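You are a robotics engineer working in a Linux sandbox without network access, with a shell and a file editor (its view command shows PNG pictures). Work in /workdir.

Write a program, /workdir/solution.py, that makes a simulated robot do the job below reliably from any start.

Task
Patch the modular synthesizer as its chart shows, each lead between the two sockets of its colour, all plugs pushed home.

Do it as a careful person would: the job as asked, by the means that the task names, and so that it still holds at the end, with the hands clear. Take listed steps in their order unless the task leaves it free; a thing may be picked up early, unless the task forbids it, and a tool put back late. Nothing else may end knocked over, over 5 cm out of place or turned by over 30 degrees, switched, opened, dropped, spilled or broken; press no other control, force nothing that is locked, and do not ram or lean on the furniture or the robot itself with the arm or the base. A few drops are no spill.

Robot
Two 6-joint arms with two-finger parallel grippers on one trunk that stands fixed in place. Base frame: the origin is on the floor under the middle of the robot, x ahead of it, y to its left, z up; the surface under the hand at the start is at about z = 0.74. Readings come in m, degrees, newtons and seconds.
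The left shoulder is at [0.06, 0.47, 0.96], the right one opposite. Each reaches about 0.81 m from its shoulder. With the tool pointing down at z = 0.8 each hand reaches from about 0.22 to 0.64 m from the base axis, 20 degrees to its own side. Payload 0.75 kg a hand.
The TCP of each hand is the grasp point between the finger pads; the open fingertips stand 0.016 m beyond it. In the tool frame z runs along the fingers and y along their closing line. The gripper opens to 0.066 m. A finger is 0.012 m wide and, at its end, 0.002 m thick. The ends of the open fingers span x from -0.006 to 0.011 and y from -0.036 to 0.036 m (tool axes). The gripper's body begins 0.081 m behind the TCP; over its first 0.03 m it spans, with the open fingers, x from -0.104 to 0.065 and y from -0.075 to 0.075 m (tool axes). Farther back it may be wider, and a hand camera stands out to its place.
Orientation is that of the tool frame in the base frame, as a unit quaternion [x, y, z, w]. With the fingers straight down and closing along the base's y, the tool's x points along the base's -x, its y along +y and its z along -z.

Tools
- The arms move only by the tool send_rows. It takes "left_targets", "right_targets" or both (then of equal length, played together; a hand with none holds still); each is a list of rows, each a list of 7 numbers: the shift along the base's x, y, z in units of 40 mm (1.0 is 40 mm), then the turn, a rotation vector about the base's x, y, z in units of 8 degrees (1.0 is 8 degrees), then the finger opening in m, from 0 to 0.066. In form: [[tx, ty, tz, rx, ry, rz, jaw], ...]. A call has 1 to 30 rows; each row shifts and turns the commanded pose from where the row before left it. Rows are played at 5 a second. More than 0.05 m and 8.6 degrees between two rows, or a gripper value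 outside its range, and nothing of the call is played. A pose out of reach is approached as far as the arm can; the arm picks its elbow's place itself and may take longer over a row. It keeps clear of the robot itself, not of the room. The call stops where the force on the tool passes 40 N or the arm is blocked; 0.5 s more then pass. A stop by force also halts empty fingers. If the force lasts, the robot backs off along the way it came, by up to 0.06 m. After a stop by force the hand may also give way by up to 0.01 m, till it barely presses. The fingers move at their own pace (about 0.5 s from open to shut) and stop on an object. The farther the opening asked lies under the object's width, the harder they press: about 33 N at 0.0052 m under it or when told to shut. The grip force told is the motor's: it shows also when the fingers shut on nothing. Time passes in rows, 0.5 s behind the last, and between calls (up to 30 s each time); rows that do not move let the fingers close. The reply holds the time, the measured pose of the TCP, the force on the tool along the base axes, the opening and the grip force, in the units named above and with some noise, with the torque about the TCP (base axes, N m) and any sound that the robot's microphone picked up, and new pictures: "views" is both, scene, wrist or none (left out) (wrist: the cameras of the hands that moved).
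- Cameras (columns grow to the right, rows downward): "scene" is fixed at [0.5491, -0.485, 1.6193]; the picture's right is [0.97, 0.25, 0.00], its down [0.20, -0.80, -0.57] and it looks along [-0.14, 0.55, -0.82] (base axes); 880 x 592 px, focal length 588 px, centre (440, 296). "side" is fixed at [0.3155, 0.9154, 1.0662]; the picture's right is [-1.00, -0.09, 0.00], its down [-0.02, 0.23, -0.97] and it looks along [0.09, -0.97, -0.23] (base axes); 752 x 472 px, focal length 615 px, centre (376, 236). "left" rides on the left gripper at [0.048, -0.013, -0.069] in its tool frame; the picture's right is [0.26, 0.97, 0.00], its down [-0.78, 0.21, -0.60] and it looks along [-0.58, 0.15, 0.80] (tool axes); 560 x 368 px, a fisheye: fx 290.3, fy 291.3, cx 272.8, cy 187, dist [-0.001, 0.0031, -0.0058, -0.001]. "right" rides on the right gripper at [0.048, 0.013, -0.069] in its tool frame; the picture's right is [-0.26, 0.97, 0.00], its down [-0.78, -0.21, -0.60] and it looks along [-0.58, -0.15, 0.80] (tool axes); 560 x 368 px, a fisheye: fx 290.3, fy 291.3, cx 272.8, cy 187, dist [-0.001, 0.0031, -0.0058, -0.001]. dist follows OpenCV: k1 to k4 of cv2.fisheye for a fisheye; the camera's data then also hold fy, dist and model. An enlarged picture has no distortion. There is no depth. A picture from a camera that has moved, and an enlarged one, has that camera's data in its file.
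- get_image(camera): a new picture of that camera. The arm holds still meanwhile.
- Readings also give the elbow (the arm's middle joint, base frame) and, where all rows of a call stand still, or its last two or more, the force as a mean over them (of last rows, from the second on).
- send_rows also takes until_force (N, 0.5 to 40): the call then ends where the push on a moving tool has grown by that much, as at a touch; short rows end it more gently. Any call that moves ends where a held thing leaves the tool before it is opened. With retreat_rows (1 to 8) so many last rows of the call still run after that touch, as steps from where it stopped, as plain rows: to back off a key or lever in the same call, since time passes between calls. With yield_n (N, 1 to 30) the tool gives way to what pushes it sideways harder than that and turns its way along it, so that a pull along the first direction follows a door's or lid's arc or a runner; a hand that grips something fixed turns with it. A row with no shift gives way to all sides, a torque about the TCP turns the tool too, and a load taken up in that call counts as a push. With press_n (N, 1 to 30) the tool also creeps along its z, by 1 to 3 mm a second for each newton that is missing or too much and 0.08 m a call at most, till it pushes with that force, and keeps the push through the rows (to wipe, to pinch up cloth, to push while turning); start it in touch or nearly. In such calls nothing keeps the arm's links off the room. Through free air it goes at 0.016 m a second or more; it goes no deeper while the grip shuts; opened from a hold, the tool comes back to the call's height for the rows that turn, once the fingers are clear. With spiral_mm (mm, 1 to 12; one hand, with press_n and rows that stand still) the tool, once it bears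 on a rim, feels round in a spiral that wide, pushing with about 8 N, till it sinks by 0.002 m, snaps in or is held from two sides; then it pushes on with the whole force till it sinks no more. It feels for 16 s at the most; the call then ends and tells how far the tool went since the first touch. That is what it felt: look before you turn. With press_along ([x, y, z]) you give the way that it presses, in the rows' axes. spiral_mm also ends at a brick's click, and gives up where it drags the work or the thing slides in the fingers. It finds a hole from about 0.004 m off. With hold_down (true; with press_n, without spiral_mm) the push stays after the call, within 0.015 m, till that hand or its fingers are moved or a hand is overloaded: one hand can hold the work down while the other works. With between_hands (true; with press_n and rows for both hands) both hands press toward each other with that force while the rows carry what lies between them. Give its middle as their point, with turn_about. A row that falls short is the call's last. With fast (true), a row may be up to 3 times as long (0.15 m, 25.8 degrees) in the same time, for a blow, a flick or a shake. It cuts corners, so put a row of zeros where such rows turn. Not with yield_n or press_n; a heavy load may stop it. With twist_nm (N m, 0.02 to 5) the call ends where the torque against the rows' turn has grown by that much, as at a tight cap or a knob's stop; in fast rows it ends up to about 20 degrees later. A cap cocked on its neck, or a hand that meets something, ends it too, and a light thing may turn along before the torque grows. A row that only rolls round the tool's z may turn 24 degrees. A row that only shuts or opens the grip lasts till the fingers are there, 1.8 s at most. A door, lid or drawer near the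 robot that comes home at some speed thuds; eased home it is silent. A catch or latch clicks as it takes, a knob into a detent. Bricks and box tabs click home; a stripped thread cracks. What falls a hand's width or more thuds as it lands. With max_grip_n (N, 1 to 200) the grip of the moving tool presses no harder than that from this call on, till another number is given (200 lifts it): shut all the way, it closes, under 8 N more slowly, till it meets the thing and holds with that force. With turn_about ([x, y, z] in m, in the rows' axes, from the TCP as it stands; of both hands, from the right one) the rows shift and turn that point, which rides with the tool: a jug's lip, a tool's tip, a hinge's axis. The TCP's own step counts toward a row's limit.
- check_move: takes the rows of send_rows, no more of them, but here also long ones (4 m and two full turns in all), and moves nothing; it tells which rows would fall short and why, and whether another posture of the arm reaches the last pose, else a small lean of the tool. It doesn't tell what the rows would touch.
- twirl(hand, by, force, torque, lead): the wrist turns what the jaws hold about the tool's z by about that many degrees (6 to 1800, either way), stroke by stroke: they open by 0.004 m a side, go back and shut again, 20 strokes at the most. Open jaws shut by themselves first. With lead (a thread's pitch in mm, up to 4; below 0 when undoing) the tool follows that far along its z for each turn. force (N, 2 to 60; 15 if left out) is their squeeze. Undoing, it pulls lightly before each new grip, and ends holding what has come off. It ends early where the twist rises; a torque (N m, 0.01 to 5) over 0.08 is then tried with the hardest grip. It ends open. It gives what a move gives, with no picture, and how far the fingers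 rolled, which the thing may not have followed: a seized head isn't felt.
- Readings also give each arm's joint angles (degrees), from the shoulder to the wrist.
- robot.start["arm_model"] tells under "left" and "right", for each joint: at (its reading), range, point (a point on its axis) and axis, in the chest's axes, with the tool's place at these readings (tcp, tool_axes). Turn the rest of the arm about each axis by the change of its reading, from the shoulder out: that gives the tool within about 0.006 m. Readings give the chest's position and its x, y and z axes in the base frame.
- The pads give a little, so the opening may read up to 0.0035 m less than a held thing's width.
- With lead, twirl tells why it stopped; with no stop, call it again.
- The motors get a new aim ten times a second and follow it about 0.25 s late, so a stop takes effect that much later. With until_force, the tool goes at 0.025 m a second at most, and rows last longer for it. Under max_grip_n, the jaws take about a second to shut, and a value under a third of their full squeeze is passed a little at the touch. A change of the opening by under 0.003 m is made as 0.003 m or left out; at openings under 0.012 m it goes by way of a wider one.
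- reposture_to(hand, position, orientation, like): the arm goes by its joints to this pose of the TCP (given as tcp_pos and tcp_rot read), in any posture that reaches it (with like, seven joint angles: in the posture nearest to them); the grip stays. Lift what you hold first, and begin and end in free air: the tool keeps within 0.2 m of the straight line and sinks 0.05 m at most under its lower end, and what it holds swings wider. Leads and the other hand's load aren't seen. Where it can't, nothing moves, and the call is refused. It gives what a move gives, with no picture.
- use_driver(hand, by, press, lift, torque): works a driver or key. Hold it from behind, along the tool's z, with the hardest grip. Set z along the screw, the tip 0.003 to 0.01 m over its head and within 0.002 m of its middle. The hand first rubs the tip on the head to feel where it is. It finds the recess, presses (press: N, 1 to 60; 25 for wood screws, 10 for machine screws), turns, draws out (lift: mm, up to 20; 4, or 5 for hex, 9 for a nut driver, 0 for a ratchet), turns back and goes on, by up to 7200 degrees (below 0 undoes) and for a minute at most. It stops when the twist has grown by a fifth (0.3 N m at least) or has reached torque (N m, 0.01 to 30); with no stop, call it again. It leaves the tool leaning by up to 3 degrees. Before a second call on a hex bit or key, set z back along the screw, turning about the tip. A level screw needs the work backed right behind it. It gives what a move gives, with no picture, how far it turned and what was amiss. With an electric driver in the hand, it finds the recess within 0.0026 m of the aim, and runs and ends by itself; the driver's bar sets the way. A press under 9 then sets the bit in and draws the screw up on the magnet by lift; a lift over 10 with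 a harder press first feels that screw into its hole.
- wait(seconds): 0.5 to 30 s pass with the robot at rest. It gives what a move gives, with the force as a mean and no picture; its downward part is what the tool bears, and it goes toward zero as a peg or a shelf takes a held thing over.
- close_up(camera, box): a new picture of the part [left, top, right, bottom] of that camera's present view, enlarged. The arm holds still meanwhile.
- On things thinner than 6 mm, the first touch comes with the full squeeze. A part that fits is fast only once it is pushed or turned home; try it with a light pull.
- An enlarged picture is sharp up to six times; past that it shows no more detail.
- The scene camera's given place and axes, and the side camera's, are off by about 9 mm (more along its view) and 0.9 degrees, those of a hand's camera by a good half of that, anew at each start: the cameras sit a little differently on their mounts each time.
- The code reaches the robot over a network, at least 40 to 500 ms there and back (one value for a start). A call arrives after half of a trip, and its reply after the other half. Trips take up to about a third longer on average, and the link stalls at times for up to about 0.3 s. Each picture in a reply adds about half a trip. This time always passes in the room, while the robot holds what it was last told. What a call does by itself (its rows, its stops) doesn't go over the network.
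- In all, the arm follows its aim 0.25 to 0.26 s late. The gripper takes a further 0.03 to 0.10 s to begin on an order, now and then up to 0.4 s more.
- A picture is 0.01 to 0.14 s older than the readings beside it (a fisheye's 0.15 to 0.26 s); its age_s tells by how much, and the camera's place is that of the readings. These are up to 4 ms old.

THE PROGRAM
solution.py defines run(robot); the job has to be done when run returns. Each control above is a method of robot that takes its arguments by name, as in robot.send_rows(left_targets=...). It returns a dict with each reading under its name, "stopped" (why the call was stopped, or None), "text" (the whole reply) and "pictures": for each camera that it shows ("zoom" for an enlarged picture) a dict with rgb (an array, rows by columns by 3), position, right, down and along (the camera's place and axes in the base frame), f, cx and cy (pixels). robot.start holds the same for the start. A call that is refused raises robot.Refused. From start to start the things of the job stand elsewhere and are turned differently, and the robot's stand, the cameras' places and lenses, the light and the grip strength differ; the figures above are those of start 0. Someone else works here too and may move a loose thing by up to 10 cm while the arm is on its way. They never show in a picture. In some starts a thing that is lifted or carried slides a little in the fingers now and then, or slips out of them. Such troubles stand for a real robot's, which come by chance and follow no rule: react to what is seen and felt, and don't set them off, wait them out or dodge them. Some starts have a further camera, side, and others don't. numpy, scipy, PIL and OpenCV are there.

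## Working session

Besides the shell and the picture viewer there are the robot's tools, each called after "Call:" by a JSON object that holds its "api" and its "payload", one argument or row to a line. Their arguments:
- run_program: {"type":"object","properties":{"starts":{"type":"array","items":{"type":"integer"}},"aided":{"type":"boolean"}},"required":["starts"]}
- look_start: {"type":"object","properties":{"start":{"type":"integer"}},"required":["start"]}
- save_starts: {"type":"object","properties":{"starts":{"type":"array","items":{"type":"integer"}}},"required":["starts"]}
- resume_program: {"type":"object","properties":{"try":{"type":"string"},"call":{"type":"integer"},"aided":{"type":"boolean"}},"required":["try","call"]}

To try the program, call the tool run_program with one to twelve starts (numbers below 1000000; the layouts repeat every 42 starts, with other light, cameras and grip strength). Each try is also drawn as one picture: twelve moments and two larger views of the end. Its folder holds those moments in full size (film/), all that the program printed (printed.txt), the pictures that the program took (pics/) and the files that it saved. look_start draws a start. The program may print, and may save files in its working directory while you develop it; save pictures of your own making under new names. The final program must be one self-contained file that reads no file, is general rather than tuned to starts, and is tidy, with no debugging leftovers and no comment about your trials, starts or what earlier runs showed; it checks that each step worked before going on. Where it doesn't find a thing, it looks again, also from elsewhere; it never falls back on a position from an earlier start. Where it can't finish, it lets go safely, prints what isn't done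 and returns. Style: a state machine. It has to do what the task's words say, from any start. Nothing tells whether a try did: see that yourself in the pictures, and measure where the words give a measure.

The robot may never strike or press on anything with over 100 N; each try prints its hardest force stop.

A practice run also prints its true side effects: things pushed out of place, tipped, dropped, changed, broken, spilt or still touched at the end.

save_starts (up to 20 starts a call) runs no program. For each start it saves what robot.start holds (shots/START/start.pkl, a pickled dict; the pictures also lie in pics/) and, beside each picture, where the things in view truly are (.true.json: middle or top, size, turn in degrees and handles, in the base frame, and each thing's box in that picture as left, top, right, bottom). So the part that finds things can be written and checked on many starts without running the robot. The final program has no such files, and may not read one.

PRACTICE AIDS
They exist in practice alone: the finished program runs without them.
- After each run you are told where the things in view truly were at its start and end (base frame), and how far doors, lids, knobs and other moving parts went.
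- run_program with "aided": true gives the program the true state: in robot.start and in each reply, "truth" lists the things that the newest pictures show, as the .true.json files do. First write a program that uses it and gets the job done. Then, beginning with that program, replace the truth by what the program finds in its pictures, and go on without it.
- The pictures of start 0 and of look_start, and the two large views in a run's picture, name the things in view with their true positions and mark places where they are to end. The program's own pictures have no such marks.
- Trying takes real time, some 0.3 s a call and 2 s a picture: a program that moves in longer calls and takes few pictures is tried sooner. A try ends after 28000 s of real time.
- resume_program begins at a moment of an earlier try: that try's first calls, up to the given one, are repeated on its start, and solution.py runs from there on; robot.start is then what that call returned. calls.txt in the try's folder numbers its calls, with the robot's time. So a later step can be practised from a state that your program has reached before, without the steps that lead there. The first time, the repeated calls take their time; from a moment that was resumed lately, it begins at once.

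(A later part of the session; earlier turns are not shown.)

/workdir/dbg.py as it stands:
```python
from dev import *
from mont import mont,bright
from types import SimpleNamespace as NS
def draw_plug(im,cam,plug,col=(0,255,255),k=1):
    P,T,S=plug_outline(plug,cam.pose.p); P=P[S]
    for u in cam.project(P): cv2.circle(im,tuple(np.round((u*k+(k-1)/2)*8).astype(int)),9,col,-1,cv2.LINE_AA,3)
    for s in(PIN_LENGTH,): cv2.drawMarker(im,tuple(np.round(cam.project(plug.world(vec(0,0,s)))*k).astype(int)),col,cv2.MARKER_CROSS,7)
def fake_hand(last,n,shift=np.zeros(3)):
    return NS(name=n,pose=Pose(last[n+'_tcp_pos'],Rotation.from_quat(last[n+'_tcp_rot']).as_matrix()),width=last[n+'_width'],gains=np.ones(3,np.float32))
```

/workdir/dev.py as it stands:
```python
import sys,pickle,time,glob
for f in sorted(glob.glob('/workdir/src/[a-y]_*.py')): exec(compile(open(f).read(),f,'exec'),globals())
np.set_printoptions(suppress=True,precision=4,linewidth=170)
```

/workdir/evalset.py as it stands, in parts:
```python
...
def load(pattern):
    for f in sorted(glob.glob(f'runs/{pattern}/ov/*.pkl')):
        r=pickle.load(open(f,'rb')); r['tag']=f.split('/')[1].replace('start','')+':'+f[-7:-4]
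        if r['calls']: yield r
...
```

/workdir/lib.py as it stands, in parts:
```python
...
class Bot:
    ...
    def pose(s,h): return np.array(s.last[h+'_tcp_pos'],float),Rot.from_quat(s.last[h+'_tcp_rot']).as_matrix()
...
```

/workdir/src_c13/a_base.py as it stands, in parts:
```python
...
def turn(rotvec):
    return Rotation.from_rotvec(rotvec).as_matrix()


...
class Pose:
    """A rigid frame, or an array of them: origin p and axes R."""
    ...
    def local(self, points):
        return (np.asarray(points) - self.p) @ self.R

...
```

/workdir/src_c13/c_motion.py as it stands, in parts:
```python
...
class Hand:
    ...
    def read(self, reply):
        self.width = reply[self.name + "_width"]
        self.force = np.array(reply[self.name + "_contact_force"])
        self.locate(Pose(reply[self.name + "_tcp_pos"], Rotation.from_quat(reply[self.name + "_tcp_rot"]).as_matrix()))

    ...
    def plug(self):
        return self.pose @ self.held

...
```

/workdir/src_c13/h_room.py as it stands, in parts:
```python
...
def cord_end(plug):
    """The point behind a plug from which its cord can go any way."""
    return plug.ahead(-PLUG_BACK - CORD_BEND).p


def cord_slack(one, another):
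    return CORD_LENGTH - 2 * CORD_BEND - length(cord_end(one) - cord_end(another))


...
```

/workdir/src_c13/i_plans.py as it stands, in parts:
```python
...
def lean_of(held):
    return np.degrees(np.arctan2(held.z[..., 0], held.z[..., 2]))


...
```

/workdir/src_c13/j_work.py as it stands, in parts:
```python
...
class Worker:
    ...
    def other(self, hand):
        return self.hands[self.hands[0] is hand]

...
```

View /workdir/v/m.png

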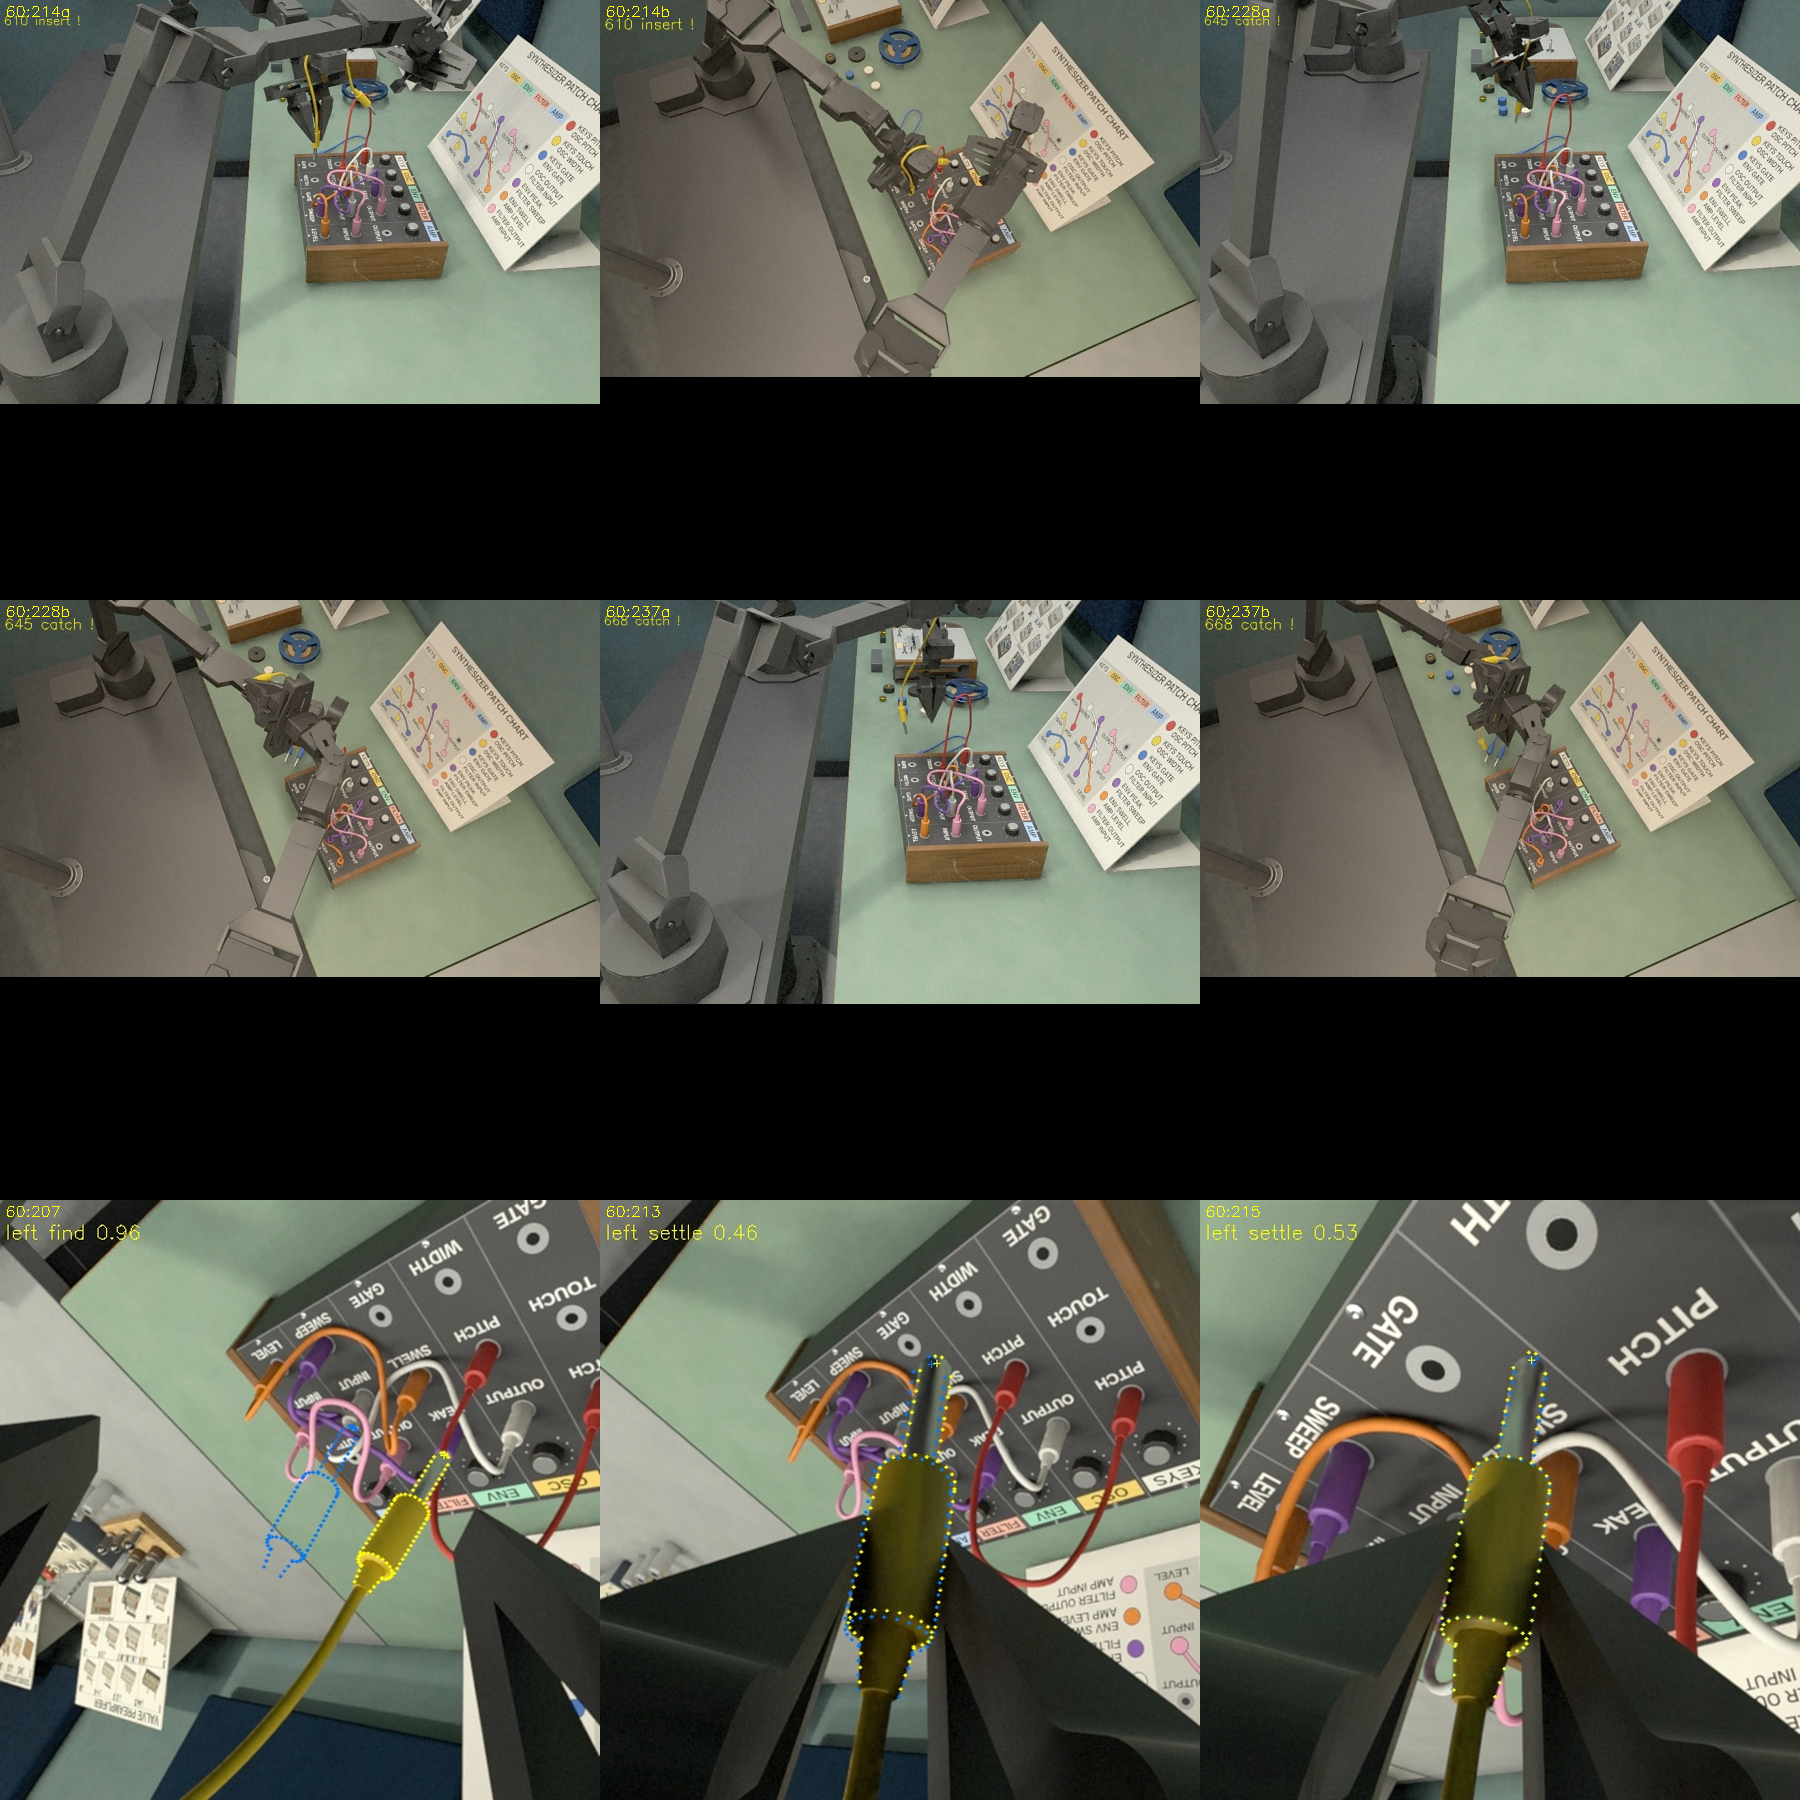

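```bash
cd /workdir && cat src/i_plans.py
```

```text
HOVER = 0.085
SAFE_X = 0.31  # a lead hangs no nearer than this, so that it would fall on the table
GRIP_SPOT = {"pin": 0.018, "barrel": -0.02}  # along the plug
PICK_OPENING = {"pin": 0.018, "barrel": 0.025}
LEANS = vec(24, 27, 30, 34, 38, 42)
CATCH_LEAN, CANT = 30, 18  # a hanging plug is caught at this lean or more, and from this far aside


def grip_on(part, lean):
    """A plug held by its pin or its barrel, in the tool frame; `lean` is the angle of its axis from the tool's z toward x."""
    depth = 0.007 + (part == "barrel") * 0.003 * np.cos(np.radians(lean))
    return Pose(vec(FINGER_X, 0, FINGER_TIP) - np.multiply.outer(depth, UP), rot_y(np.radians(lean))).ahead(-GRIP_SPOT[part])


def off_the_ground(goal, plug, part):
    """A tool's goal at a lying plug, drawn back so that the fingertips stay above what the plug lies on."""
    corners = [(FINGER_X + x, y * (PICK_OPENING[part] / 2 + 0.001), FINGER_TIP) for x in (-0.006, 0.006) for y in (-1, 1)]
    ground = min(plug.ahead(-BARREL_LENGTH / 2).p[2] - BARREL_RADIUS, plug.ahead(PIN_LENGTH).p[2] - TIP_RADIUS)
    return goal.ahead(-over(ground + 0.0005 - goal.spread(np.array(corners))[..., 2].min(-1)) / np.maximum(-goal.z[..., 2], 0.3))


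def swivelled(held, degrees):
    """A held plug after it has turned between the fingers."""
    return nudged(Pose(np.zeros(3), np.eye(3)), vec(0, 0, 0, 0, math.radians(degrees), 0), vec(FINGER_X, 0, FINGER_TIP - 0.008)) @ held


def following(goal, expected, seen):
    """A tool's goal at an expected plug, moved along to where the plug is seen."""
    spin = turn_onto(expected.z, seen.z)
    return Pose(seen.p + spin @ (goal.p - expected.p), spin @ goal.R)


def catching(plug, lean, side):
    """A tool's pose at a hanging plug's barrel, canted to one side so that the cord passes by the gripper's body."""
    spot = GRIP_SPOT["barrel"]
    canted = Pose(plug.ahead(spot).p, plug.R @ rot_x(math.radians(CANT * side))).ahead(-spot)
    return canted @ grip_on("barrel", lean).inverse()


def before(goal, plug, back):
    """A catching tool's pose drawn back and up from the hanging plug, which takes it away from the cord."""
    return goal.shifted(back * (plug.R[..., 0] + 0.6 * UP))


def near_any(points, spots, reach):
    """How many of the spots lie near each point, counting less with distance."""
    return sum(ramp(length(points - spot), reach, 0) for spot in spots)


def lean_of(held):
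    return np.degrees(np.arctan2(held.z[..., 0], held.z[..., 2]))


def effort(hand, q):
    """Dislike of a posture for its distance from the present one and from a relaxed wrist."""
    return length(q - hand.q) + 0.7 * length(q[..., 3:] - (0, 1.1, 0))


def wrenching(plug, way):
    """Dislike of a cord that leads off this way from a held plug, for how it would turn the plug in the fingers."""
    return 2 * np.abs((way * plug.R[..., 0]).sum(-1)) + 3 * over((way * plug.z).sum(-1) + 0.3)


def tool_axes(heading, tilt, roll):
    return tool(heading, tilt) @ rot_z(np.radians(roll))


def bearing(hand, point):
    return heading_of(point - hand.arm.shoulder)


def within_reach(hand, pose):
    """The pose, drawn in toward the shoulder and tipped down as far as the arm needs."""
    inward = unit((hand.arm.shoulder - pose.p) * (1, 1, 0))
    shifts, tips = np.array(list(itertools.product(np.linspace(0, 0.25, 26), np.linspace(0, 0.6, 16)))).T
    poses = Pose(pose.p + np.outer(shifts, inward), turn(np.outer(tips, np.cross(inward, UP))) @ pose.R)
    q = hand.arm.posture(poses)
    return poses[(hand.arm.strain(q, 8) + 20 * shifts + 10 * tips + 10 * over(np.abs(q[:, 3] - hand.q[3]) - 1)).argmin()]


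def plan_view(hand, target, distance, turned=0, tilt=0, roll=0):
    """A reachable pose, tilted further if need be, from which the hand's camera sees the target beyond its fingertips."""
    for tilt in range(tilt, 60, 5):
        axes = tool_axes(bearing(hand, target) + turned, tilt, roll)
        pose = Pose(target - axes @ (distance * unit(vec(-0.2, 0, 1)) + hand.mount.p), axes)
        if hand.arm.strain(hand.arm.posture(pose), 10) == 0:
            return pose
    return None


def plan_pick(room, sight, hand, plug, part):
    """The tool's pose for taking a lying plug by its pin or barrel, with the plan's faults and dislike."""
    heading, tilt, spot = heading_of(plug.z), degrees_between(-UP, plug.z), GRIP_SPOT[part]
    sweep = plane_points(Pose((FINGER_X, 0, FINGER_TIP - 0.004), np.eye(3)), 0.006, 0.016, 0.003).reshape(-1, 3)

    def goals(rows):
        way, lean, cant, skew = np.where(rows[..., 0] < 0, -1, 1), rows[..., 1], rows[..., 2], rows[..., 3]
        frame = Pose(plug.ahead(spot).p, tool_axes(heading + skew, tilt, cant + 90 * (1 + way))).ahead(-spot)
        return frame @ grip_on(part, way * (90 - lean)).inverse()

    def cost(rows):
        deep = goals(rows)
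        goal, faults = off_the_ground(deep, plug, part), 0
        for back in (0.055, 0):
            q = hand.arm.posture(goal.ahead(-back))
            spheres = body(hand, q, PICK_OPENING[part])
            faults = faults + 2 * hand.arm.strain(q, 12) + room.faults(without_fingers(spheres), 0.012)
        shallowness = 1000 * length(goal.p - deep.p)
        faults = faults + lack(room.gap(spheres), -0.003) + 4 * over(shallowness - 4)
        awkwardness = (((rows[:, 1:] - (5, 0, 0)) / (20, 15, 8)) ** 2).sum(1)
        awkwardness += (part == "pin") * (rows[:, 0] >= 0) * 0.5 * over(rows[:, 1] - 20)  # the barrel would be hard to get at
        return faults, 0.3 * effort(hand, q) + 0.5 * shallowness + awkwardness + 30 * sight.clutter(goal.spread(sweep)).mean(-1)

    best, faults, dislike = minimise(cost, (-1, -35, -35, -22), (1, 45, 35, 22), count=300)
    return goals(best), faults, dislike


def plan_pass(planner, giver, taker, lean, tried):
    """Poses of both tools at which the taker can grip the free part of the giver's plug, and the plan's faults.

    The taker grips a barrel at the given lean, with the cord leaving on the side away from its camera.
    Its wrist keeps away from the places that were tried in vain.
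    """
    room, anchor = planner.room, planner.anchor

    def goals(rows):
        frames = [Pose(rows[..., :3], tool_axes(rows[..., 3], rows[..., 4], rows[..., k])) for k in (5, 6)]
        grip = grip_on("barrel", lean) if giver.hold == "pin" else grip_on("pin", np.sign(rows[..., 7]) * 70 + 40 * rows[..., 7])
        return frames[0] @ giver.held.inverse(), frames[1] @ grip.inverse(), frames[1]

    def cost(rows):
        give, take, plug = goals(rows)
        q = {giver: giver.arm.posture(give), taker: taker.arm.posture(take)}
        giving, taking = body(giver, q[giver]), body(taker, q[taker], 0.028)
        faults = sum(hand.arm.strain(q[hand]) + hand.arm.strain(hand.arm.posture(pose.ahead(-0.055)), 8)
                     for hand, pose in ((giver, give), (taker, take)))
        faults += room.faults(giving, 0.02) + room.faults(taking, 0.02)
        faults += lack(gap_between(without_fingers(giving), taking), 0.02) + lack(gap_between(giving, without_fingers(taking)), 0.02)
        view = beads((take @ taker.mount).p, plug.ahead(-BARREL_LENGTH / 2).p, 6, 0.004)
        faults += lack(gap_between(view, giving if giver.hold == "pin" else without_fingers(giving)), 0.006)
        dislike = effort(giver, q[giver]) + 0.5 * effort(taker, q[taker]) + 0.25 * lack(gap_between(giving, taking), 0.006)
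        dislike += 4 * near_any(take.ahead(-Arm.HAND).p, tried, 0.15)
        if anchor:
            slack, way = cord_slack(plug, anchor), unit(cord_end(anchor) - cord_end(plug))
            faults += lack(slack, 0.025)
            dislike += 0.03 * lack(-slack, -0.07) + wrenching(give @ giver.held, way)
            cord = beads(cord_end(plug), np.broadcast_to(cord_end(anchor), plug.p.shape), 8, 0.002)
        else:
            spot, way = hanging_spot(plug), -UP
            cord = beads(cord_end(plug), spot - PIN_LENGTH * UP, 8, 0.01)
            faults += 0.5 * room.faults(cord, 0.03) + lack(spot[:, 0], SAFE_X) + drooping(plug)
            dislike += 0.02 * lack(plug.p[:, 0], SAFE_X)
        dislike += 0.1 * sum(lack(gap_between(cord, without_fingers(spheres)), 0.005) for spheres in (giving, taking))
        if giver.hold == "pin":
            faults += 40 * over(0.3 + (way * plug.R[..., 0]).sum(-1)) + 0.3 * wrapping(plug, cord_end(anchor))
        else:
            dislike += 2 * np.abs((give.R[..., 1] * unit(view[0][:, 0] - view[0][:, -1])).sum(-1)) + ((np.abs(rows[:, 7]) - 0.6) / 0.5) ** 2
        return faults, dislike

    low, high = (anchor.p - (0.22, 0.22, -0.08), anchor.p + (0.1, 0.22, 0.28)) if anchor else ((0.22, -0.3, 1.05), (0.5, 0.3, 1.3))
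    best, faults, _ = minimise(cost, (*low, -200, 0, -200, -200, -1), (*high, 200, 140, 200, 200, 1), count=1000, rounds=8)
    return *goals(best)[:2], faults


def plan_catch(planner, holder, catcher, lean, onward, tried):
    """The holder's pose, the plug that hangs from it (turned as it is to be caught), and the plan's faults.

    The catcher's posture is to be near the one that it goes on to, its wrist away from the places tried in vain.
    """
    room = planner.room

    def goals(rows):
        plug = Pose(rows[..., :3], tool_axes(rows[..., 3], rows[..., 4], rows[..., 5]))
        return plug @ holder.held.inverse(), Pose(hanging_spot(plug), tool(rows[..., 6]))

    def cost(rows):
        hold, hanging = goals(rows)
        q = holder.arm.posture(hold)
        holding, cord = body(holder, q), beads(cord_end(hold @ holder.held), hanging.ahead(PIN_LENGTH).p, 10, 0.005)
        faults = holder.arm.strain(q, 12) + room.faults(holding, 0.03) + room.faults(cord, 0.035) + lack(room.arch_gap(cord), 0.06)
        faults += lack(hanging.p[:, 0], SAFE_X - 0.01) + lack(gap_between(cord, without_fingers(holding)), 0.01)
        for side, (back, beyond) in itertools.product((-1, 1), ((0.1, 0), (0, 0.02), (0, 0))):
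            catch = before(catching(hanging, lean, side * SIDE[catcher.name]), hanging, back)
            catch = catch.shifted(beyond * unit(hanging.p - catcher.arm.shoulder))
            q_catch = catcher.arm.posture(catch)
            spheres = body(catcher, q_catch, OPEN)
            faults += catcher.arm.strain(q_catch, 18) + room.faults(spheres, 0.03) + lack(gap_between(holding, spheres), 0.04)
        dislike = effort(holder, q) + length(q_catch - onward) + 3 * (hanging.p[:, 2] - PANEL_Z) + 0.02 * lack(rows[:, 0], SAFE_X)
        return faults, dislike + 4 * near_any(catch.ahead(-Arm.HAND).p, tried, 0.15)

    ahead = bearing(catcher, room.panel.p)
    best, faults, _ = minimise(cost, (0.22, -0.35, 1.05, -200, 80, -200, ahead - 120), (0.58, 0.35, 1.35, 200, 140, 200, ahead + 120),
                               count=1000, rounds=8)
    return *goals(best), faults


def over_socket(panel, socket, heading, height):
    """A plug upright over a socket, the front of its barrel at that height."""
    return Pose(panel.world(SOCKETS[socket]) + height * UP, tool(heading, 0))


class Seating:
    """How well a hand can put a plug into a socket, for arrays of grips and of the tool's headings."""

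    def __init__(self, room, hand, socket, held=None, heading=None, aside=0):
        self.panel, self.spot, self.crowdings = room.panel, room.panel.world(SOCKETS[socket]), {}
        self.too_steep = 0 if held else 50 * (LEANS[:, None] < CATCH_LEAN)
        held = held or grip_on("barrel", LEANS[:, None])
        self.heading = bearing(hand, self.spot) + np.arange(-120, 121, 8) if heading is None else heading
        home = over_socket(room.panel, socket, self.heading, 0) @ held.inverse()
        self.postures = [hand.arm.posture(pose) for pose in (home.shifted(HOVER * UP + aside), home)]
        self.spheres = body(hand, self.postures[1], 0.014)
        self.faults = sum(hand.arm.strain(q, 12) for q in self.postures) + lack(room.gap(without_fingers(self.spheres)), 0.008)
        self.awkwardness = ((lean_of(held) - 24) / 7) ** 2 + 0.5 * length(self.postures[1][..., 3:] - (0, 1.1, 0))

    def crowding(self, pair):
        """How much a cord over that pair of sockets is in the way; it may catch on the camera above all."""
        if pair not in self.crowdings:
            lens = self.spheres[0][..., CAMERA_SPHERE, :]
            gaps, view = (fence_gaps(self.panel, spheres, [pair], ARCH_HALF, ARCH_HEIGHT)
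                          for spheres in (self.spheres, beads(lens, self.spot, 5, 0.0)))
            self.crowdings[pair] = (0.5 * lack(gaps[..., CAMERA_SPHERE], 0.012) + 0.07 * lack(gaps[..., CAMERA_SPHERE], 0.04)
                                    + 0.2 * lack(gaps[..., :FINGER_SPHERES].min(-1), 0.005)
                                    + 0.1 * lack(gaps.min(-1), 0.012) + 0.15 * lack(view.min(-1), 0.005))
        return self.crowdings[pair]

    def dislike(self, arches, far_end=None):
        """Dislike among these cords, with the lead's own cord going to a far end that should not lie behind the hand."""
        dislike = self.awkwardness + sum(self.crowding(pair) for pair in arches)
        if far_end is None:
            return dislike + self.too_steep
        way = far_end - self.spot
        return dislike + 10 * over(0.3 - np.cos(np.radians(self.heading) - np.arctan2(way[..., 1], way[..., 0])))

    def cost(self, arches, far_end=None):
        return 2 * self.faults + self.dislike(arches, far_end)


def plan_order(room, hands, pairs):
    """All ways to go on with these pairs of sockets, as (cost of all that is left, pair, hand, sockets in order)."""
    seatings = {(hand, socket): Seating(room, hand, socket) for hand in hands for pair in pairs for socket in pair}

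    @functools.lru_cache(None)
    def ways(left):
        arches, found = room.arches() + [pair for pair in pairs if pair not in left], []
        for pair, hand in itertools.product(left, hands):
            later = min((way[0] for way in ways(left - {pair})), default=0)
            for first, second in (pair, pair[::-1]):
                if second not in room.seated:
                    cost = seatings[hand, second].cost(arches, room.panel.world(SOCKETS[first])).min()
                    cost += 0 if first in room.seated else seatings[hand, first].cost(arches).min()
                    found.append((later + cost, pair, hand, (first, second)))
        return found

    return ways(frozenset(pairs))


def plan_press(room, hands, socket, far_end):
    """The hand, the lean and the heading for getting at a plug that stands in its socket."""
    plans = []
    for hand in hands:
        seating = Seating(room, hand, socket)
        costs = seating.cost([pair for pair in room.arches() if socket not in pair], far_end)
        lean, heading = np.unravel_index(costs.argmin(), costs.shape)
        plans.append((costs.min(), hand, LEANS[lean], seating.heading[heading]))
    return min(plans, key=lambda plan: plan[0])[1:]


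def plan_descent(room, socket, retries):
    """How far beside its socket a plug goes down, so that it takes no patched cord down with it."""
    asides = np.array([radius * compass(angle) for radius in (0, 0.012, 0.024) for angle in range(0, 360, 15)])
    tips = room.panel.world(SOCKETS[socket]) + asides + 0.02 * UP
    column = beads(tips, tips + HOVER * UP, 5, BARREL_RADIUS)
    dislike = 3 * lack(room.gap(column), 0.008) + lack(room.arch_gap(column), 0.025) + 150 * length(asides)
    return asides[(dislike + CHANCE.uniform(0, 10 * retries, len(asides))).argmin()]


def plan_insertion(planner, hand, helper, socket, aside, shunned):
    """The heading for the inserting tool and, where the helper holds the lead's other plug, its place meanwhile."""
    room, spot = planner.room, planner.room.panel.world(SOCKETS[socket])

    def waiting(rows):
        return Pose(spot + rows[..., 1:4], tool_axes(rows[..., 4], rows[..., 5], rows[..., 6]))

    def cost(rows):
        seating = Seating(room, hand, socket, hand.held, rows[:, 0], aside)
        faults, dislike = seating.faults, sum(4 * ramp(np.abs(rows[:, 0] - heading), 25, 0) for heading in shunned)
        if not helper.hold:
            return faults, dislike + seating.dislike(room.arches(), planner.anchor.p)
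        wait = waiting(rows)
        q_wait, plug = helper.arm.posture(wait), wait @ helper.held
        faults = faults + helper.arm.strain(q_wait) + 0.3 * lack(plug.p[:, 0], SAFE_X - 0.04)
        for q in seating.postures:
            faults = faults + planner.faults({hand: q, helper: q_wait}, [helper], margin=0.03, plugs_clear=[helper])
        dislike = dislike + 0.7 * effort(helper, q_wait) + 0.05 * lack(cord_end(plug)[:, 2], PANEL_Z + 0.12)
        dislike = dislike + wrenching(plug, unit(spot + 0.1 * UP - cord_end(plug)))
        return faults, dislike + seating.dislike(room.arches(), cord_end(plug))

    ahead, across = bearing(hand, spot), bearing(helper, spot)
    best, faults, _ = minimise(cost, (ahead - 120, -0.27, -0.27, 0.06, across - 90, -10, -120),
                               (ahead + 120, 0.2, 0.27, 0.28, across + 90, 110, 120), count=800, rounds=8)
    return best[0], waiting(best), faults
```

```bash
cd /workdir && cat > t71.py <<'E'
import pickle,sys,glob
from devlog import *
class Refused(Exception): pass
rows=[]
for d in sorted(glob.glob('runs/03[789]_start*')):
    L=open(d+'/notes.txt').read().splitlines(); side=None; last=None
    for i,l in enumerate(L):
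        w=l.split()
        if l.startswith(' ') and w[1]=='side': side=float(w[2])
        if not l.startswith(' ') and not l.startswith('!!'):
            if w[1]=='insert' and last=='catch':
                nxt=next((m for m in L[i+1:] if not m.startswith(' ')),None)
                if nxt is None: continue
                bad=nxt.startswith('!!')
                n=nxt.split()[0] if not bad else next(m for m in L[i+1:] if not m.startswith(' ') and not m.startswith('!!')).split()[0]
                j0=pickle.load(open(f'{d}/cp/{w[0]}.pkl','rb'))[0]
                j=pickle.load(open(f'{d}/cp/{n}.pkl','rb'))[0]
                h=j.lead.inserter; o=j.other(h)
                e=(h.plug.local(cord_end(o.pose@o.held)))*1e3
                s=side*SIDE[h.name]
                # later setbacks for this lead
                k=i+1; sb=[]
                while k<len(L) and ' pick ' not in L[k][:12]:
                    if L[k].startswith('!!'): sb.append(L[k][3:60])
                    if ' climb ' in L[k]: sb.append('climb')
                    k+=1
                rows.append((e[1]*s,d[5:],w[2],h.name,side,-e[0],-e[2],lean_of(j.lead.inserter.held)-lean_of(j0.lead.inserter.held),lean_of(j0.other(j0.lead.inserter).held),sb[:2]))
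            last=w[1]
rows.sort(key=lambda r:-r[0])
print(len(rows),'crossing >0:',sum(r[0]>0 for r in rows),'>50',sum(r[0]>50 for r in rows))
for r in rows[:60]: print('%4.0f %s %-6s %-5s side %2.0f ahead %4.0f up %4.0f dlean %4.1f hl %4.0f'%r[:9],r[9])
E
python3 t71.py
```

```text
163 crossing >0: 88 >50 77
 169 038_start23 blue   left  side -1 ahead   64 up   83 dlean -0.0 hl  104 ['750 push_home: the plug has not snapped home']
 165 039_start59 purple left  side -1 ahead   58 up   75 dlean -0.0 hl  100 []
 164 038_start47 blue   left  side -1 ahead   57 up   93 dlean  0.1 hl  100 []
 163 039_start53 blue   left  side -1 ahead   60 up   79 dlean  0.2 hl   96 []
 163 039_start59 red    left  side -1 ahead   57 up   96 dlean -0.7 hl   98 []
 162 039_start56 blue   left  side -1 ahead   75 up   70 dlean  0.1 hl   98 []
 162 039_start51 blue   left  side -1 ahead   61 up   92 dlean  0.2 hl   98 []
 162 038_start43 blue   left  side -1 ahead   63 up   77 dlean  0.2 hl  103 ['799 push_home: the plug has not snapped home']
 160 038_start27 blue   left  side -1 ahead   70 up   93 dlean -0.9 hl  102 []
 159 039_start52 blue   left  side -1 ahead   68 up  101 dlean  0.3 hl   97 ['climb', '765 push_home: the plug has not snapped home']
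 159 038_start23 pink   right side  1 ahead   69 up   72 dlean -0.2 hl  -63 []
 159 038_start16 blue   left  side -1 ahead   82 up   88 dlean -0.2 hl  100 ['climb']
 158 038_start47 red    left  side -1 ahead   55 up  110 dlean -0.0 hl   98 []
 158 039_start62 blue   left  side -1 ahead   91 up   84 dlean -0.2 hl   91 []
 155 039_start58 red    left  side -1 ahead   70 up   75 dlean -0.5 hl  101 ['climb']
 155 038_start46 red    left  side -1 ahead   61 up   95 dlean -0.3 hl   94 []
 154 039_start56 yellow left  side -1 ahead   70 up   76 dlean -1.9 hl   91 []
 153 039_start57 red    left  side -1 ahead   53 up   80 dlean  0.4 hl   95 []
 152 038_start16 white  left  side -1 ahead   63 up   77 dlean  1.0 hl   69 []
 149 039_start57 white  left  side -1 ahead   58 up   92 dlean  0.5 hl   70 []
 149 038_start63 blue   left  side -1 ahead   92 up   71 dlean  0.8 hl   97 []
 148 039_start61 purple right side  1 ahead   92 up   67 dlean  0.4 hl  -72 []
 148 038_start26 blue   right side -1 ahead   62 up   72 dlean  0.3 hl   89 []
 148 038_start23 purple right side  1 ahead   79 up   90 dlean  0.1 hl  -84 []
 148 038_start48 orange right side -1 ahead   78 up   69 dlean  0.3 hl   96 ['432 find_hole: another cord lies under the plug']
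 147 038_start27 orange right side -1 ahead   99 up   76 dlean -0.2 hl  103 ['429 push_home: the plug has not snapped home', '454 push_home: the plug has not snapped home']
 146 039_start55 red    left  side -1 ahead   59 up  109 dlean  1.8 hl   89 []
 146 038_start16 yellow left  side -1 ahead   68 up   69 dlean  0.1 hl   86 []
 145 038_start16 red    left  side -1 ahead   67 up  104 dlean  0.2 hl   93 []
 141 038_start63 purple right side  1 ahead  119 up  100 dlean -0.1 hl   81 ['climb']
 140 039_start61 pink   right side  1 ahead   73 up   79 dlean  0.7 hl  -91 []
 140 039_start61 yellow left  side -1 ahead   42 up  139 dlean -0.1 hl   90 []
 137 038_start63 red    left  side -1 ahead   87 up   80 dlean  1.5 hl   97 []
 136 038_start45 red    left  side -1 ahead   55 up   71 dlean  1.0 hl   94 []
 136 039_start58 white  left  side -1 ahead   72 up   95 dlean -0.0 hl   68 []
 136 039_start54 orange right side -1 ahead   60 up   72 dlean -0.1 hl   92 ['climb']
 134 039_start61 red    left  side -1 ahead   59 up  111 dlean -0.4 hl  -96 []
 134 039_start51 pink   right side  1 ahead  109 up   66 dlean  0.3 hl  -88 []
 133 039_start52 purple right side -1 ahead  111 up   63 dlean -0.2 hl  -90 []
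 132 038_start26 red    left  side -1 ahead   84 up   82 dlean  3.1 hl   95 []
 132 039_start53 pink   right side  1 ahead   79 up   84 dlean  0.3 hl  -89 []
 130 038_start26 yellow right side -1 ahead   50 up   65 dlean  3.8 hl   91 []
 129 038_start22 orange right side -1 ahead   68 up   70 dlean  1.3 hl   95 []
 128 038_start27 pink   right side  1 ahead   55 up   66 dlean -0.7 hl  -86 []
 128 039_start62 yellow left  side  1 ahead   93 up  101 dlean -0.4 hl  -92 []
 128 038_start29 yellow left  side -1 ahead   88 up   75 dlean -0.5 hl   91 ['climb']
 126 039_start56 pink   right side  1 ahead   60 up  134 dlean  0.3 hl  -90 ['climb']
 125 039_start53 white  left  side  1 ahead   86 up   95 dlean -0.3 hl  -89 []
 124 038_start45 purple right side  1 ahead   80 up   74 dlean  0.8 hl  -84 []
 122 039_start62 pink   right side  1 ahead  117 up   77 dlean -0.1 hl  -47 []
 121 038_start29 orange right side -1 ahead   66 up   76 dlean  0.5 hl  102 []
 107 038_start23 orange right side -1 ahead   91 up  119 dlean  0.4 hl  106 []
 107 038_start26 orange right side -1 ahead  134 up   65 dlean  1.1 hl   98 []
 104 038_start48 yellow left  side  1 ahead  100 up  132 dlean -1.4 hl   83 []
 103 039_start53 yellow left  side  1 ahead   85 up  112 dlean  2.0 hl   90 []
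  99 038_start45 yellow left  side  1 ahead   99 up  120 dlean  0.1 hl  -97 []
  99 038_start23 red    left  side -1 ahead  107 up  118 dlean  0.1 hl  103 []
  99 038_start22 blue   left  side -1 ahead  130 up  116 dlean -0.1 hl  -97 ['773 find_hole: the pin does not find the hole', 'climb']
  97 038_start47 purple right side  1 ahead  134 up   79 dlean  0.3 hl  -85 []
  93 039_start60 yellow left  side  1 ahead  125 up   68 dlean  0.0 hl  -91 ['610 insert: the plug slipped out of the right hand', '645 catch: the left hand missed the barrel']
```

```bash
cd /workdir && cat > t72.py <<'E'
import pickle,sys,glob
from devlog import *
class Refused(Exception): pass
rows=[]
for d in sorted(glob.glob('runs/03[789]_start*')):
    L=open(d+'/notes.txt').read().splitlines(); side=None; last=None
    log=None
    for i,l in enumerate(L):
        w=l.split()
        if l.startswith(' ') and w[1]=='side': side=float(w[2])
        if not l.startswith(' ') and not l.startswith('!!'):
            if w[1]=='insert' and last=='catch':
                log=log or pickle.load(open(d+'/log.pkl','rb'))
                j=pickle.load(open(f'{d}/cp/{w[0]}.pkl','rb'))[0]
                h=j.lead.inserter; o=j.other(h); s=side*SIDE[h.name]
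                poses={k:k.pose for k in j.hands}; tr=[]
                for e in log:
                    if e[0]<=int(w[0]): continue
                    if e[1]!='send_rows': break
                    n=len(next(v for k,v in e[2].items() if 'targets' in k))
                    for k in range(n):
                        for hh in j.hands:
                            if hh.name+'_targets' in e[2]:
                                r=np.array(e[2][hh.name+'_targets'][k]); poses[hh]=Pose(poses[hh].p+0.04*r[:3],turn(np.radians(8*r[3:6]))@poses[hh].R)
                        a,b=poses[h]@h.held,poses[o]@o.held
                        v=a.local(cord_end(b))*1e3
                        tr.append((-v[0],v[1]*s,-v[2],cord_slack(a,b)*1e3))
                tr=np.array(tr)
                if len(tr) and tr[-1,1]>30:
                    k=np.flatnonzero(tr[:,1]<20); k=k[-1] if len(k) else 0
                    rows.append((np.degrees(np.arctan2(tr[k,0],tr[k,2]-40)),d[5:],w[2],h.name,*tr[0],*tr[k],*tr[-1],lean_of(h.held)))
                    if 'start60' in d and w[2]=='yellow': print(tr.round(0))
            last=w[1]
rows.sort()
for r in rows[:45]: print('%4.0f %s %-6s %-5s start %4.0f %4.0f %4.0f (%3.0f) cross %4.0f %4.0f %4.0f (%3.0f) end %4.0f %4.0f %4.0f (%3.0f) lean %.0f'%r)
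E
python3 t72.py
```

```text
[[ 87. -66. 225.   4.]
 [ 85. -66. 229.   1.]
 [ 82. -66. 231.   1.]
 [ 78. -66. 234.  -0.]
 [ 72. -64. 239.  -2.]
 [ 66. -62. 246.  -5.]
 [ 58. -58. 250.  -5.]
 [ 52. -47. 257.  -6.]
 [ 48. -37. 259.  -6.]
 [ 48. -26. 258.  -3.]
 [ 48. -17. 259.  -3.]
 [ 48. -10. 259.  -2.]
 [ 49.  -6. 258.  -2.]
 [ 49.  -3. 258.  -1.]
 [ 49.  -3. 258.  -1.]
 [ 49.  -3. 258.  -1.]
 [ 40.  -1. 265.  -6.]
 [ 44.   7. 259.  -1.]
 [ 47.  15. 256.   1.]
 [ 50.  27. 250.   4.]
 [ 56.  42. 239.  10.]
 [ 64.  59. 220.  20.]
 [ 73.  71. 193.  34.]
 [ 81.  76. 161.  51.]
 [ 90.  78. 129.  61.]
 [ 99.  85. 109.  59.]
 [107.  91.  90.  54.]
 [111.  96.  77.  48.]
 [114. 100.  71.  44.]
 [115. 102.  66.  42.]
 [115. 102.  66.  42.]
 [115. 102.  66.  42.]]
  12 039_start60 yellow left  start   87  -66  225 (  4) cross   47   15  256 (  1) end  115  102   66 ( 42) lean 30
  19 039_start61 yellow left  start   86  -20  226 ( 14) cross   66   17  234 ( 16) end   58  119  102 ( 59) lean 30
  19 039_start51 blue   left  start   77  -25  234 ( 10) cross   69    5  239 ( 11) end   59  156   49 ( 28) lean 30
  19 039_start58 red    left  start   83  -14  216 ( 25) cross   64   14  223 ( 27) end   63  158   41 ( 24) lean 30
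  20 038_start63 purple right start   96  -99  242 (-26) cross   71   18  235 ( 13) end  119  140   72 ( 12) lean 31
  21 039_start53 purple right start   91  -32  234 (  3) cross   72   16  227 ( 20) end  128   53   71 ( 57) lean 29
  21 038_start16 red    left  start   81  -25  216 ( 25) cross   67   14  213 ( 34) end   68  155   86 ( 26) lean 32
  23 039_start55 red    left  start   80   -7  225 ( 19) cross   75   12  218 ( 27) end   59  142   85 ( 41) lean 31
  23 039_start54 orange right start   77  -32  203 ( 36) cross   76   17  216 ( 28) end   64  139   44 ( 41) lean 38
  23 038_start29 yellow left  start   85  -15  219 ( 21) cross   75   12  214 ( 31) end   82  127   40 ( 42) lean 31
  24 038_start47 red    left  start   81  -33  207 ( 31) cross   68   13  193 ( 52) end   55  158   83 ( 28) lean 29
  25 039_start53 white  left  start   78  -47  223 ( 15) cross   71   13  192 ( 51) end   79  121   57 ( 51) lean 32
  25 038_start63 red    left  start   68  -33  211 ( 33) cross   73    2  195 ( 49) end   67  126   30 ( 49) lean 32
  25 038_start23 red    left  start   84   -6  224 ( 18) cross   79   10  207 ( 36) end  110  120   61 ( 33) lean 33
  25 038_start22 orange right start   74  -21  206 ( 37) cross   81    6  211 ( 31) end   72  129   45 ( 46) lean 31
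  26 038_start16 white  left  start   89  -29  228 ( 10) cross   84    4  215 ( 26) end   68  143   46 ( 36) lean 33
  26 038_start63 white  right start  114  -29  230 ( -5) cross   93   15  232 (  6) end  128   67   77 ( 51) lean 32
  26 038_start48 white  left  start   92  -47  228 (  5) cross   80    5  204 ( 37) end  107   91   54 ( 55) lean 30
  26 038_start47 blue   left  start   75  -43  218 ( 22) cross   76   15  193 ( 48) end   74  166   49 ( 14) lean 34
  27 038_start22 yellow left  start   81  -60  206 ( 25) cross   69  -10  175 ( 67) end  106   95   60 ( 54) lean 30
  27 039_start57 white  left  start   93  -17  228 ( 10) cross   94    7  222 ( 15) end   60  154   71 ( 31) lean 37
  28 039_start62 blue   left  start  109  -16  226 (  2) cross   90   19  213 ( 24) end   99  138   33 ( 22) lean 32
  28 038_start26 blue   right start   86  -10  213 ( 26) cross   88    8  208 ( 30) end   61  147   32 ( 33) lean 31
  29 039_start60 red    left  start   84  -28  214 ( 25) cross   79   18  182 ( 56) end   99   99  102 ( 52) lean 39
  29 039_start55 orange left  start   88  -57  214 ( 15) cross   77   10  178 ( 61) end  140   54   93 ( 44) lean 30
  29 038_start27 pink   right start  101  -83  229 (-12) cross   98   13  214 ( 19) end   59  122   52 ( 60) lean 31
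  31 038_start16 yellow left  start   84  -20  205 ( 33) cross   86   11  184 ( 50) end   58  147   40 ( 36) lean 30
  32 039_start61 red    left  start  101  -43  230 ( -0) cross  114   15  226 ( -0) end   57  134  122 ( 40) lean 33
  32 038_start26 red    left  start   94  -26  199 ( 32) cross   87    4  181 ( 53) end   75  124   42 ( 49) lean 30
  32 039_start56 blue   left  start   82  -15  208 ( 32) cross   90   13  185 ( 47) end   74  163   37 ( 14) lean 30
  34 038_start46 red    left  start   65  -30  218 ( 29) cross   96   16  184 ( 44) end   63  164   74 ( 21) lean 33
  34 039_start57 yellow left  start  103  -35  209 ( 17) cross   92   15  176 ( 53) end  141   58   69 ( 43) lean 30
  34 039_start56 white  left  start   91  -50  214 ( 16) cross  106   18  196 ( 28) end  137   35   46 ( 53) lean 31
  35 039_start61 white  left  start   93  -28  201 ( 31) cross   93   15  172 ( 55) end  129   74   45 ( 46) lean 29
  36 038_start45 yellow left  start  114  -48  194 ( 19) cross   94   17  169 ( 57) end   94   97   91 ( 59) lean 28
  36 038_start48 yellow left  start   97  -88  225 ( -9) cross   95   18  171 ( 54) end   99  109   97 ( 45) lean 29
  37 039_start53 blue   left  start  104   -9  235 ( -2) cross   86   18  152 ( 74) end   76  167   57 ( 12) lean 31
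  38 039_start51 white  left  start  112  -41  208 ( 11) cross  104    6  175 ( 45) end  129   67   42 ( 49) lean 31
  38 039_start57 red    left  start   82  -31  208 ( 30) cross  102    9  171 ( 50) end   49  151   56 ( 37) lean 30
  39 039_start62 red    left  start   90  -74  191 ( 26) cross  115   17  181 ( 33) end  129   96   73 ( 35) lean 31
  40 039_start59 purple left  start   89  -28  194 ( 39) cross  106    9  167 ( 50) end   64  162   45 ( 21) lean 29
  41 038_start23 yellow left  start   93  -64  207 ( 16) cross  109   17  167 ( 47) end  127   33  113 ( 57) lean 29
  41 039_start53 yellow left  start  105  -71  201 ( 11) cross  117   14  176 ( 35) end   77  107   84 ( 63) lean 28
  41 038_start26 orange right start  105  -14  202 ( 24) cross   99   -0  155 ( 63) end  125  108   34 ( 27) lean 29
  41 038_start27 white  left  start  106  -39  214 ( 11) cross  112   17  168 ( 44) end  164   66   47 ( 18) lean 32
```

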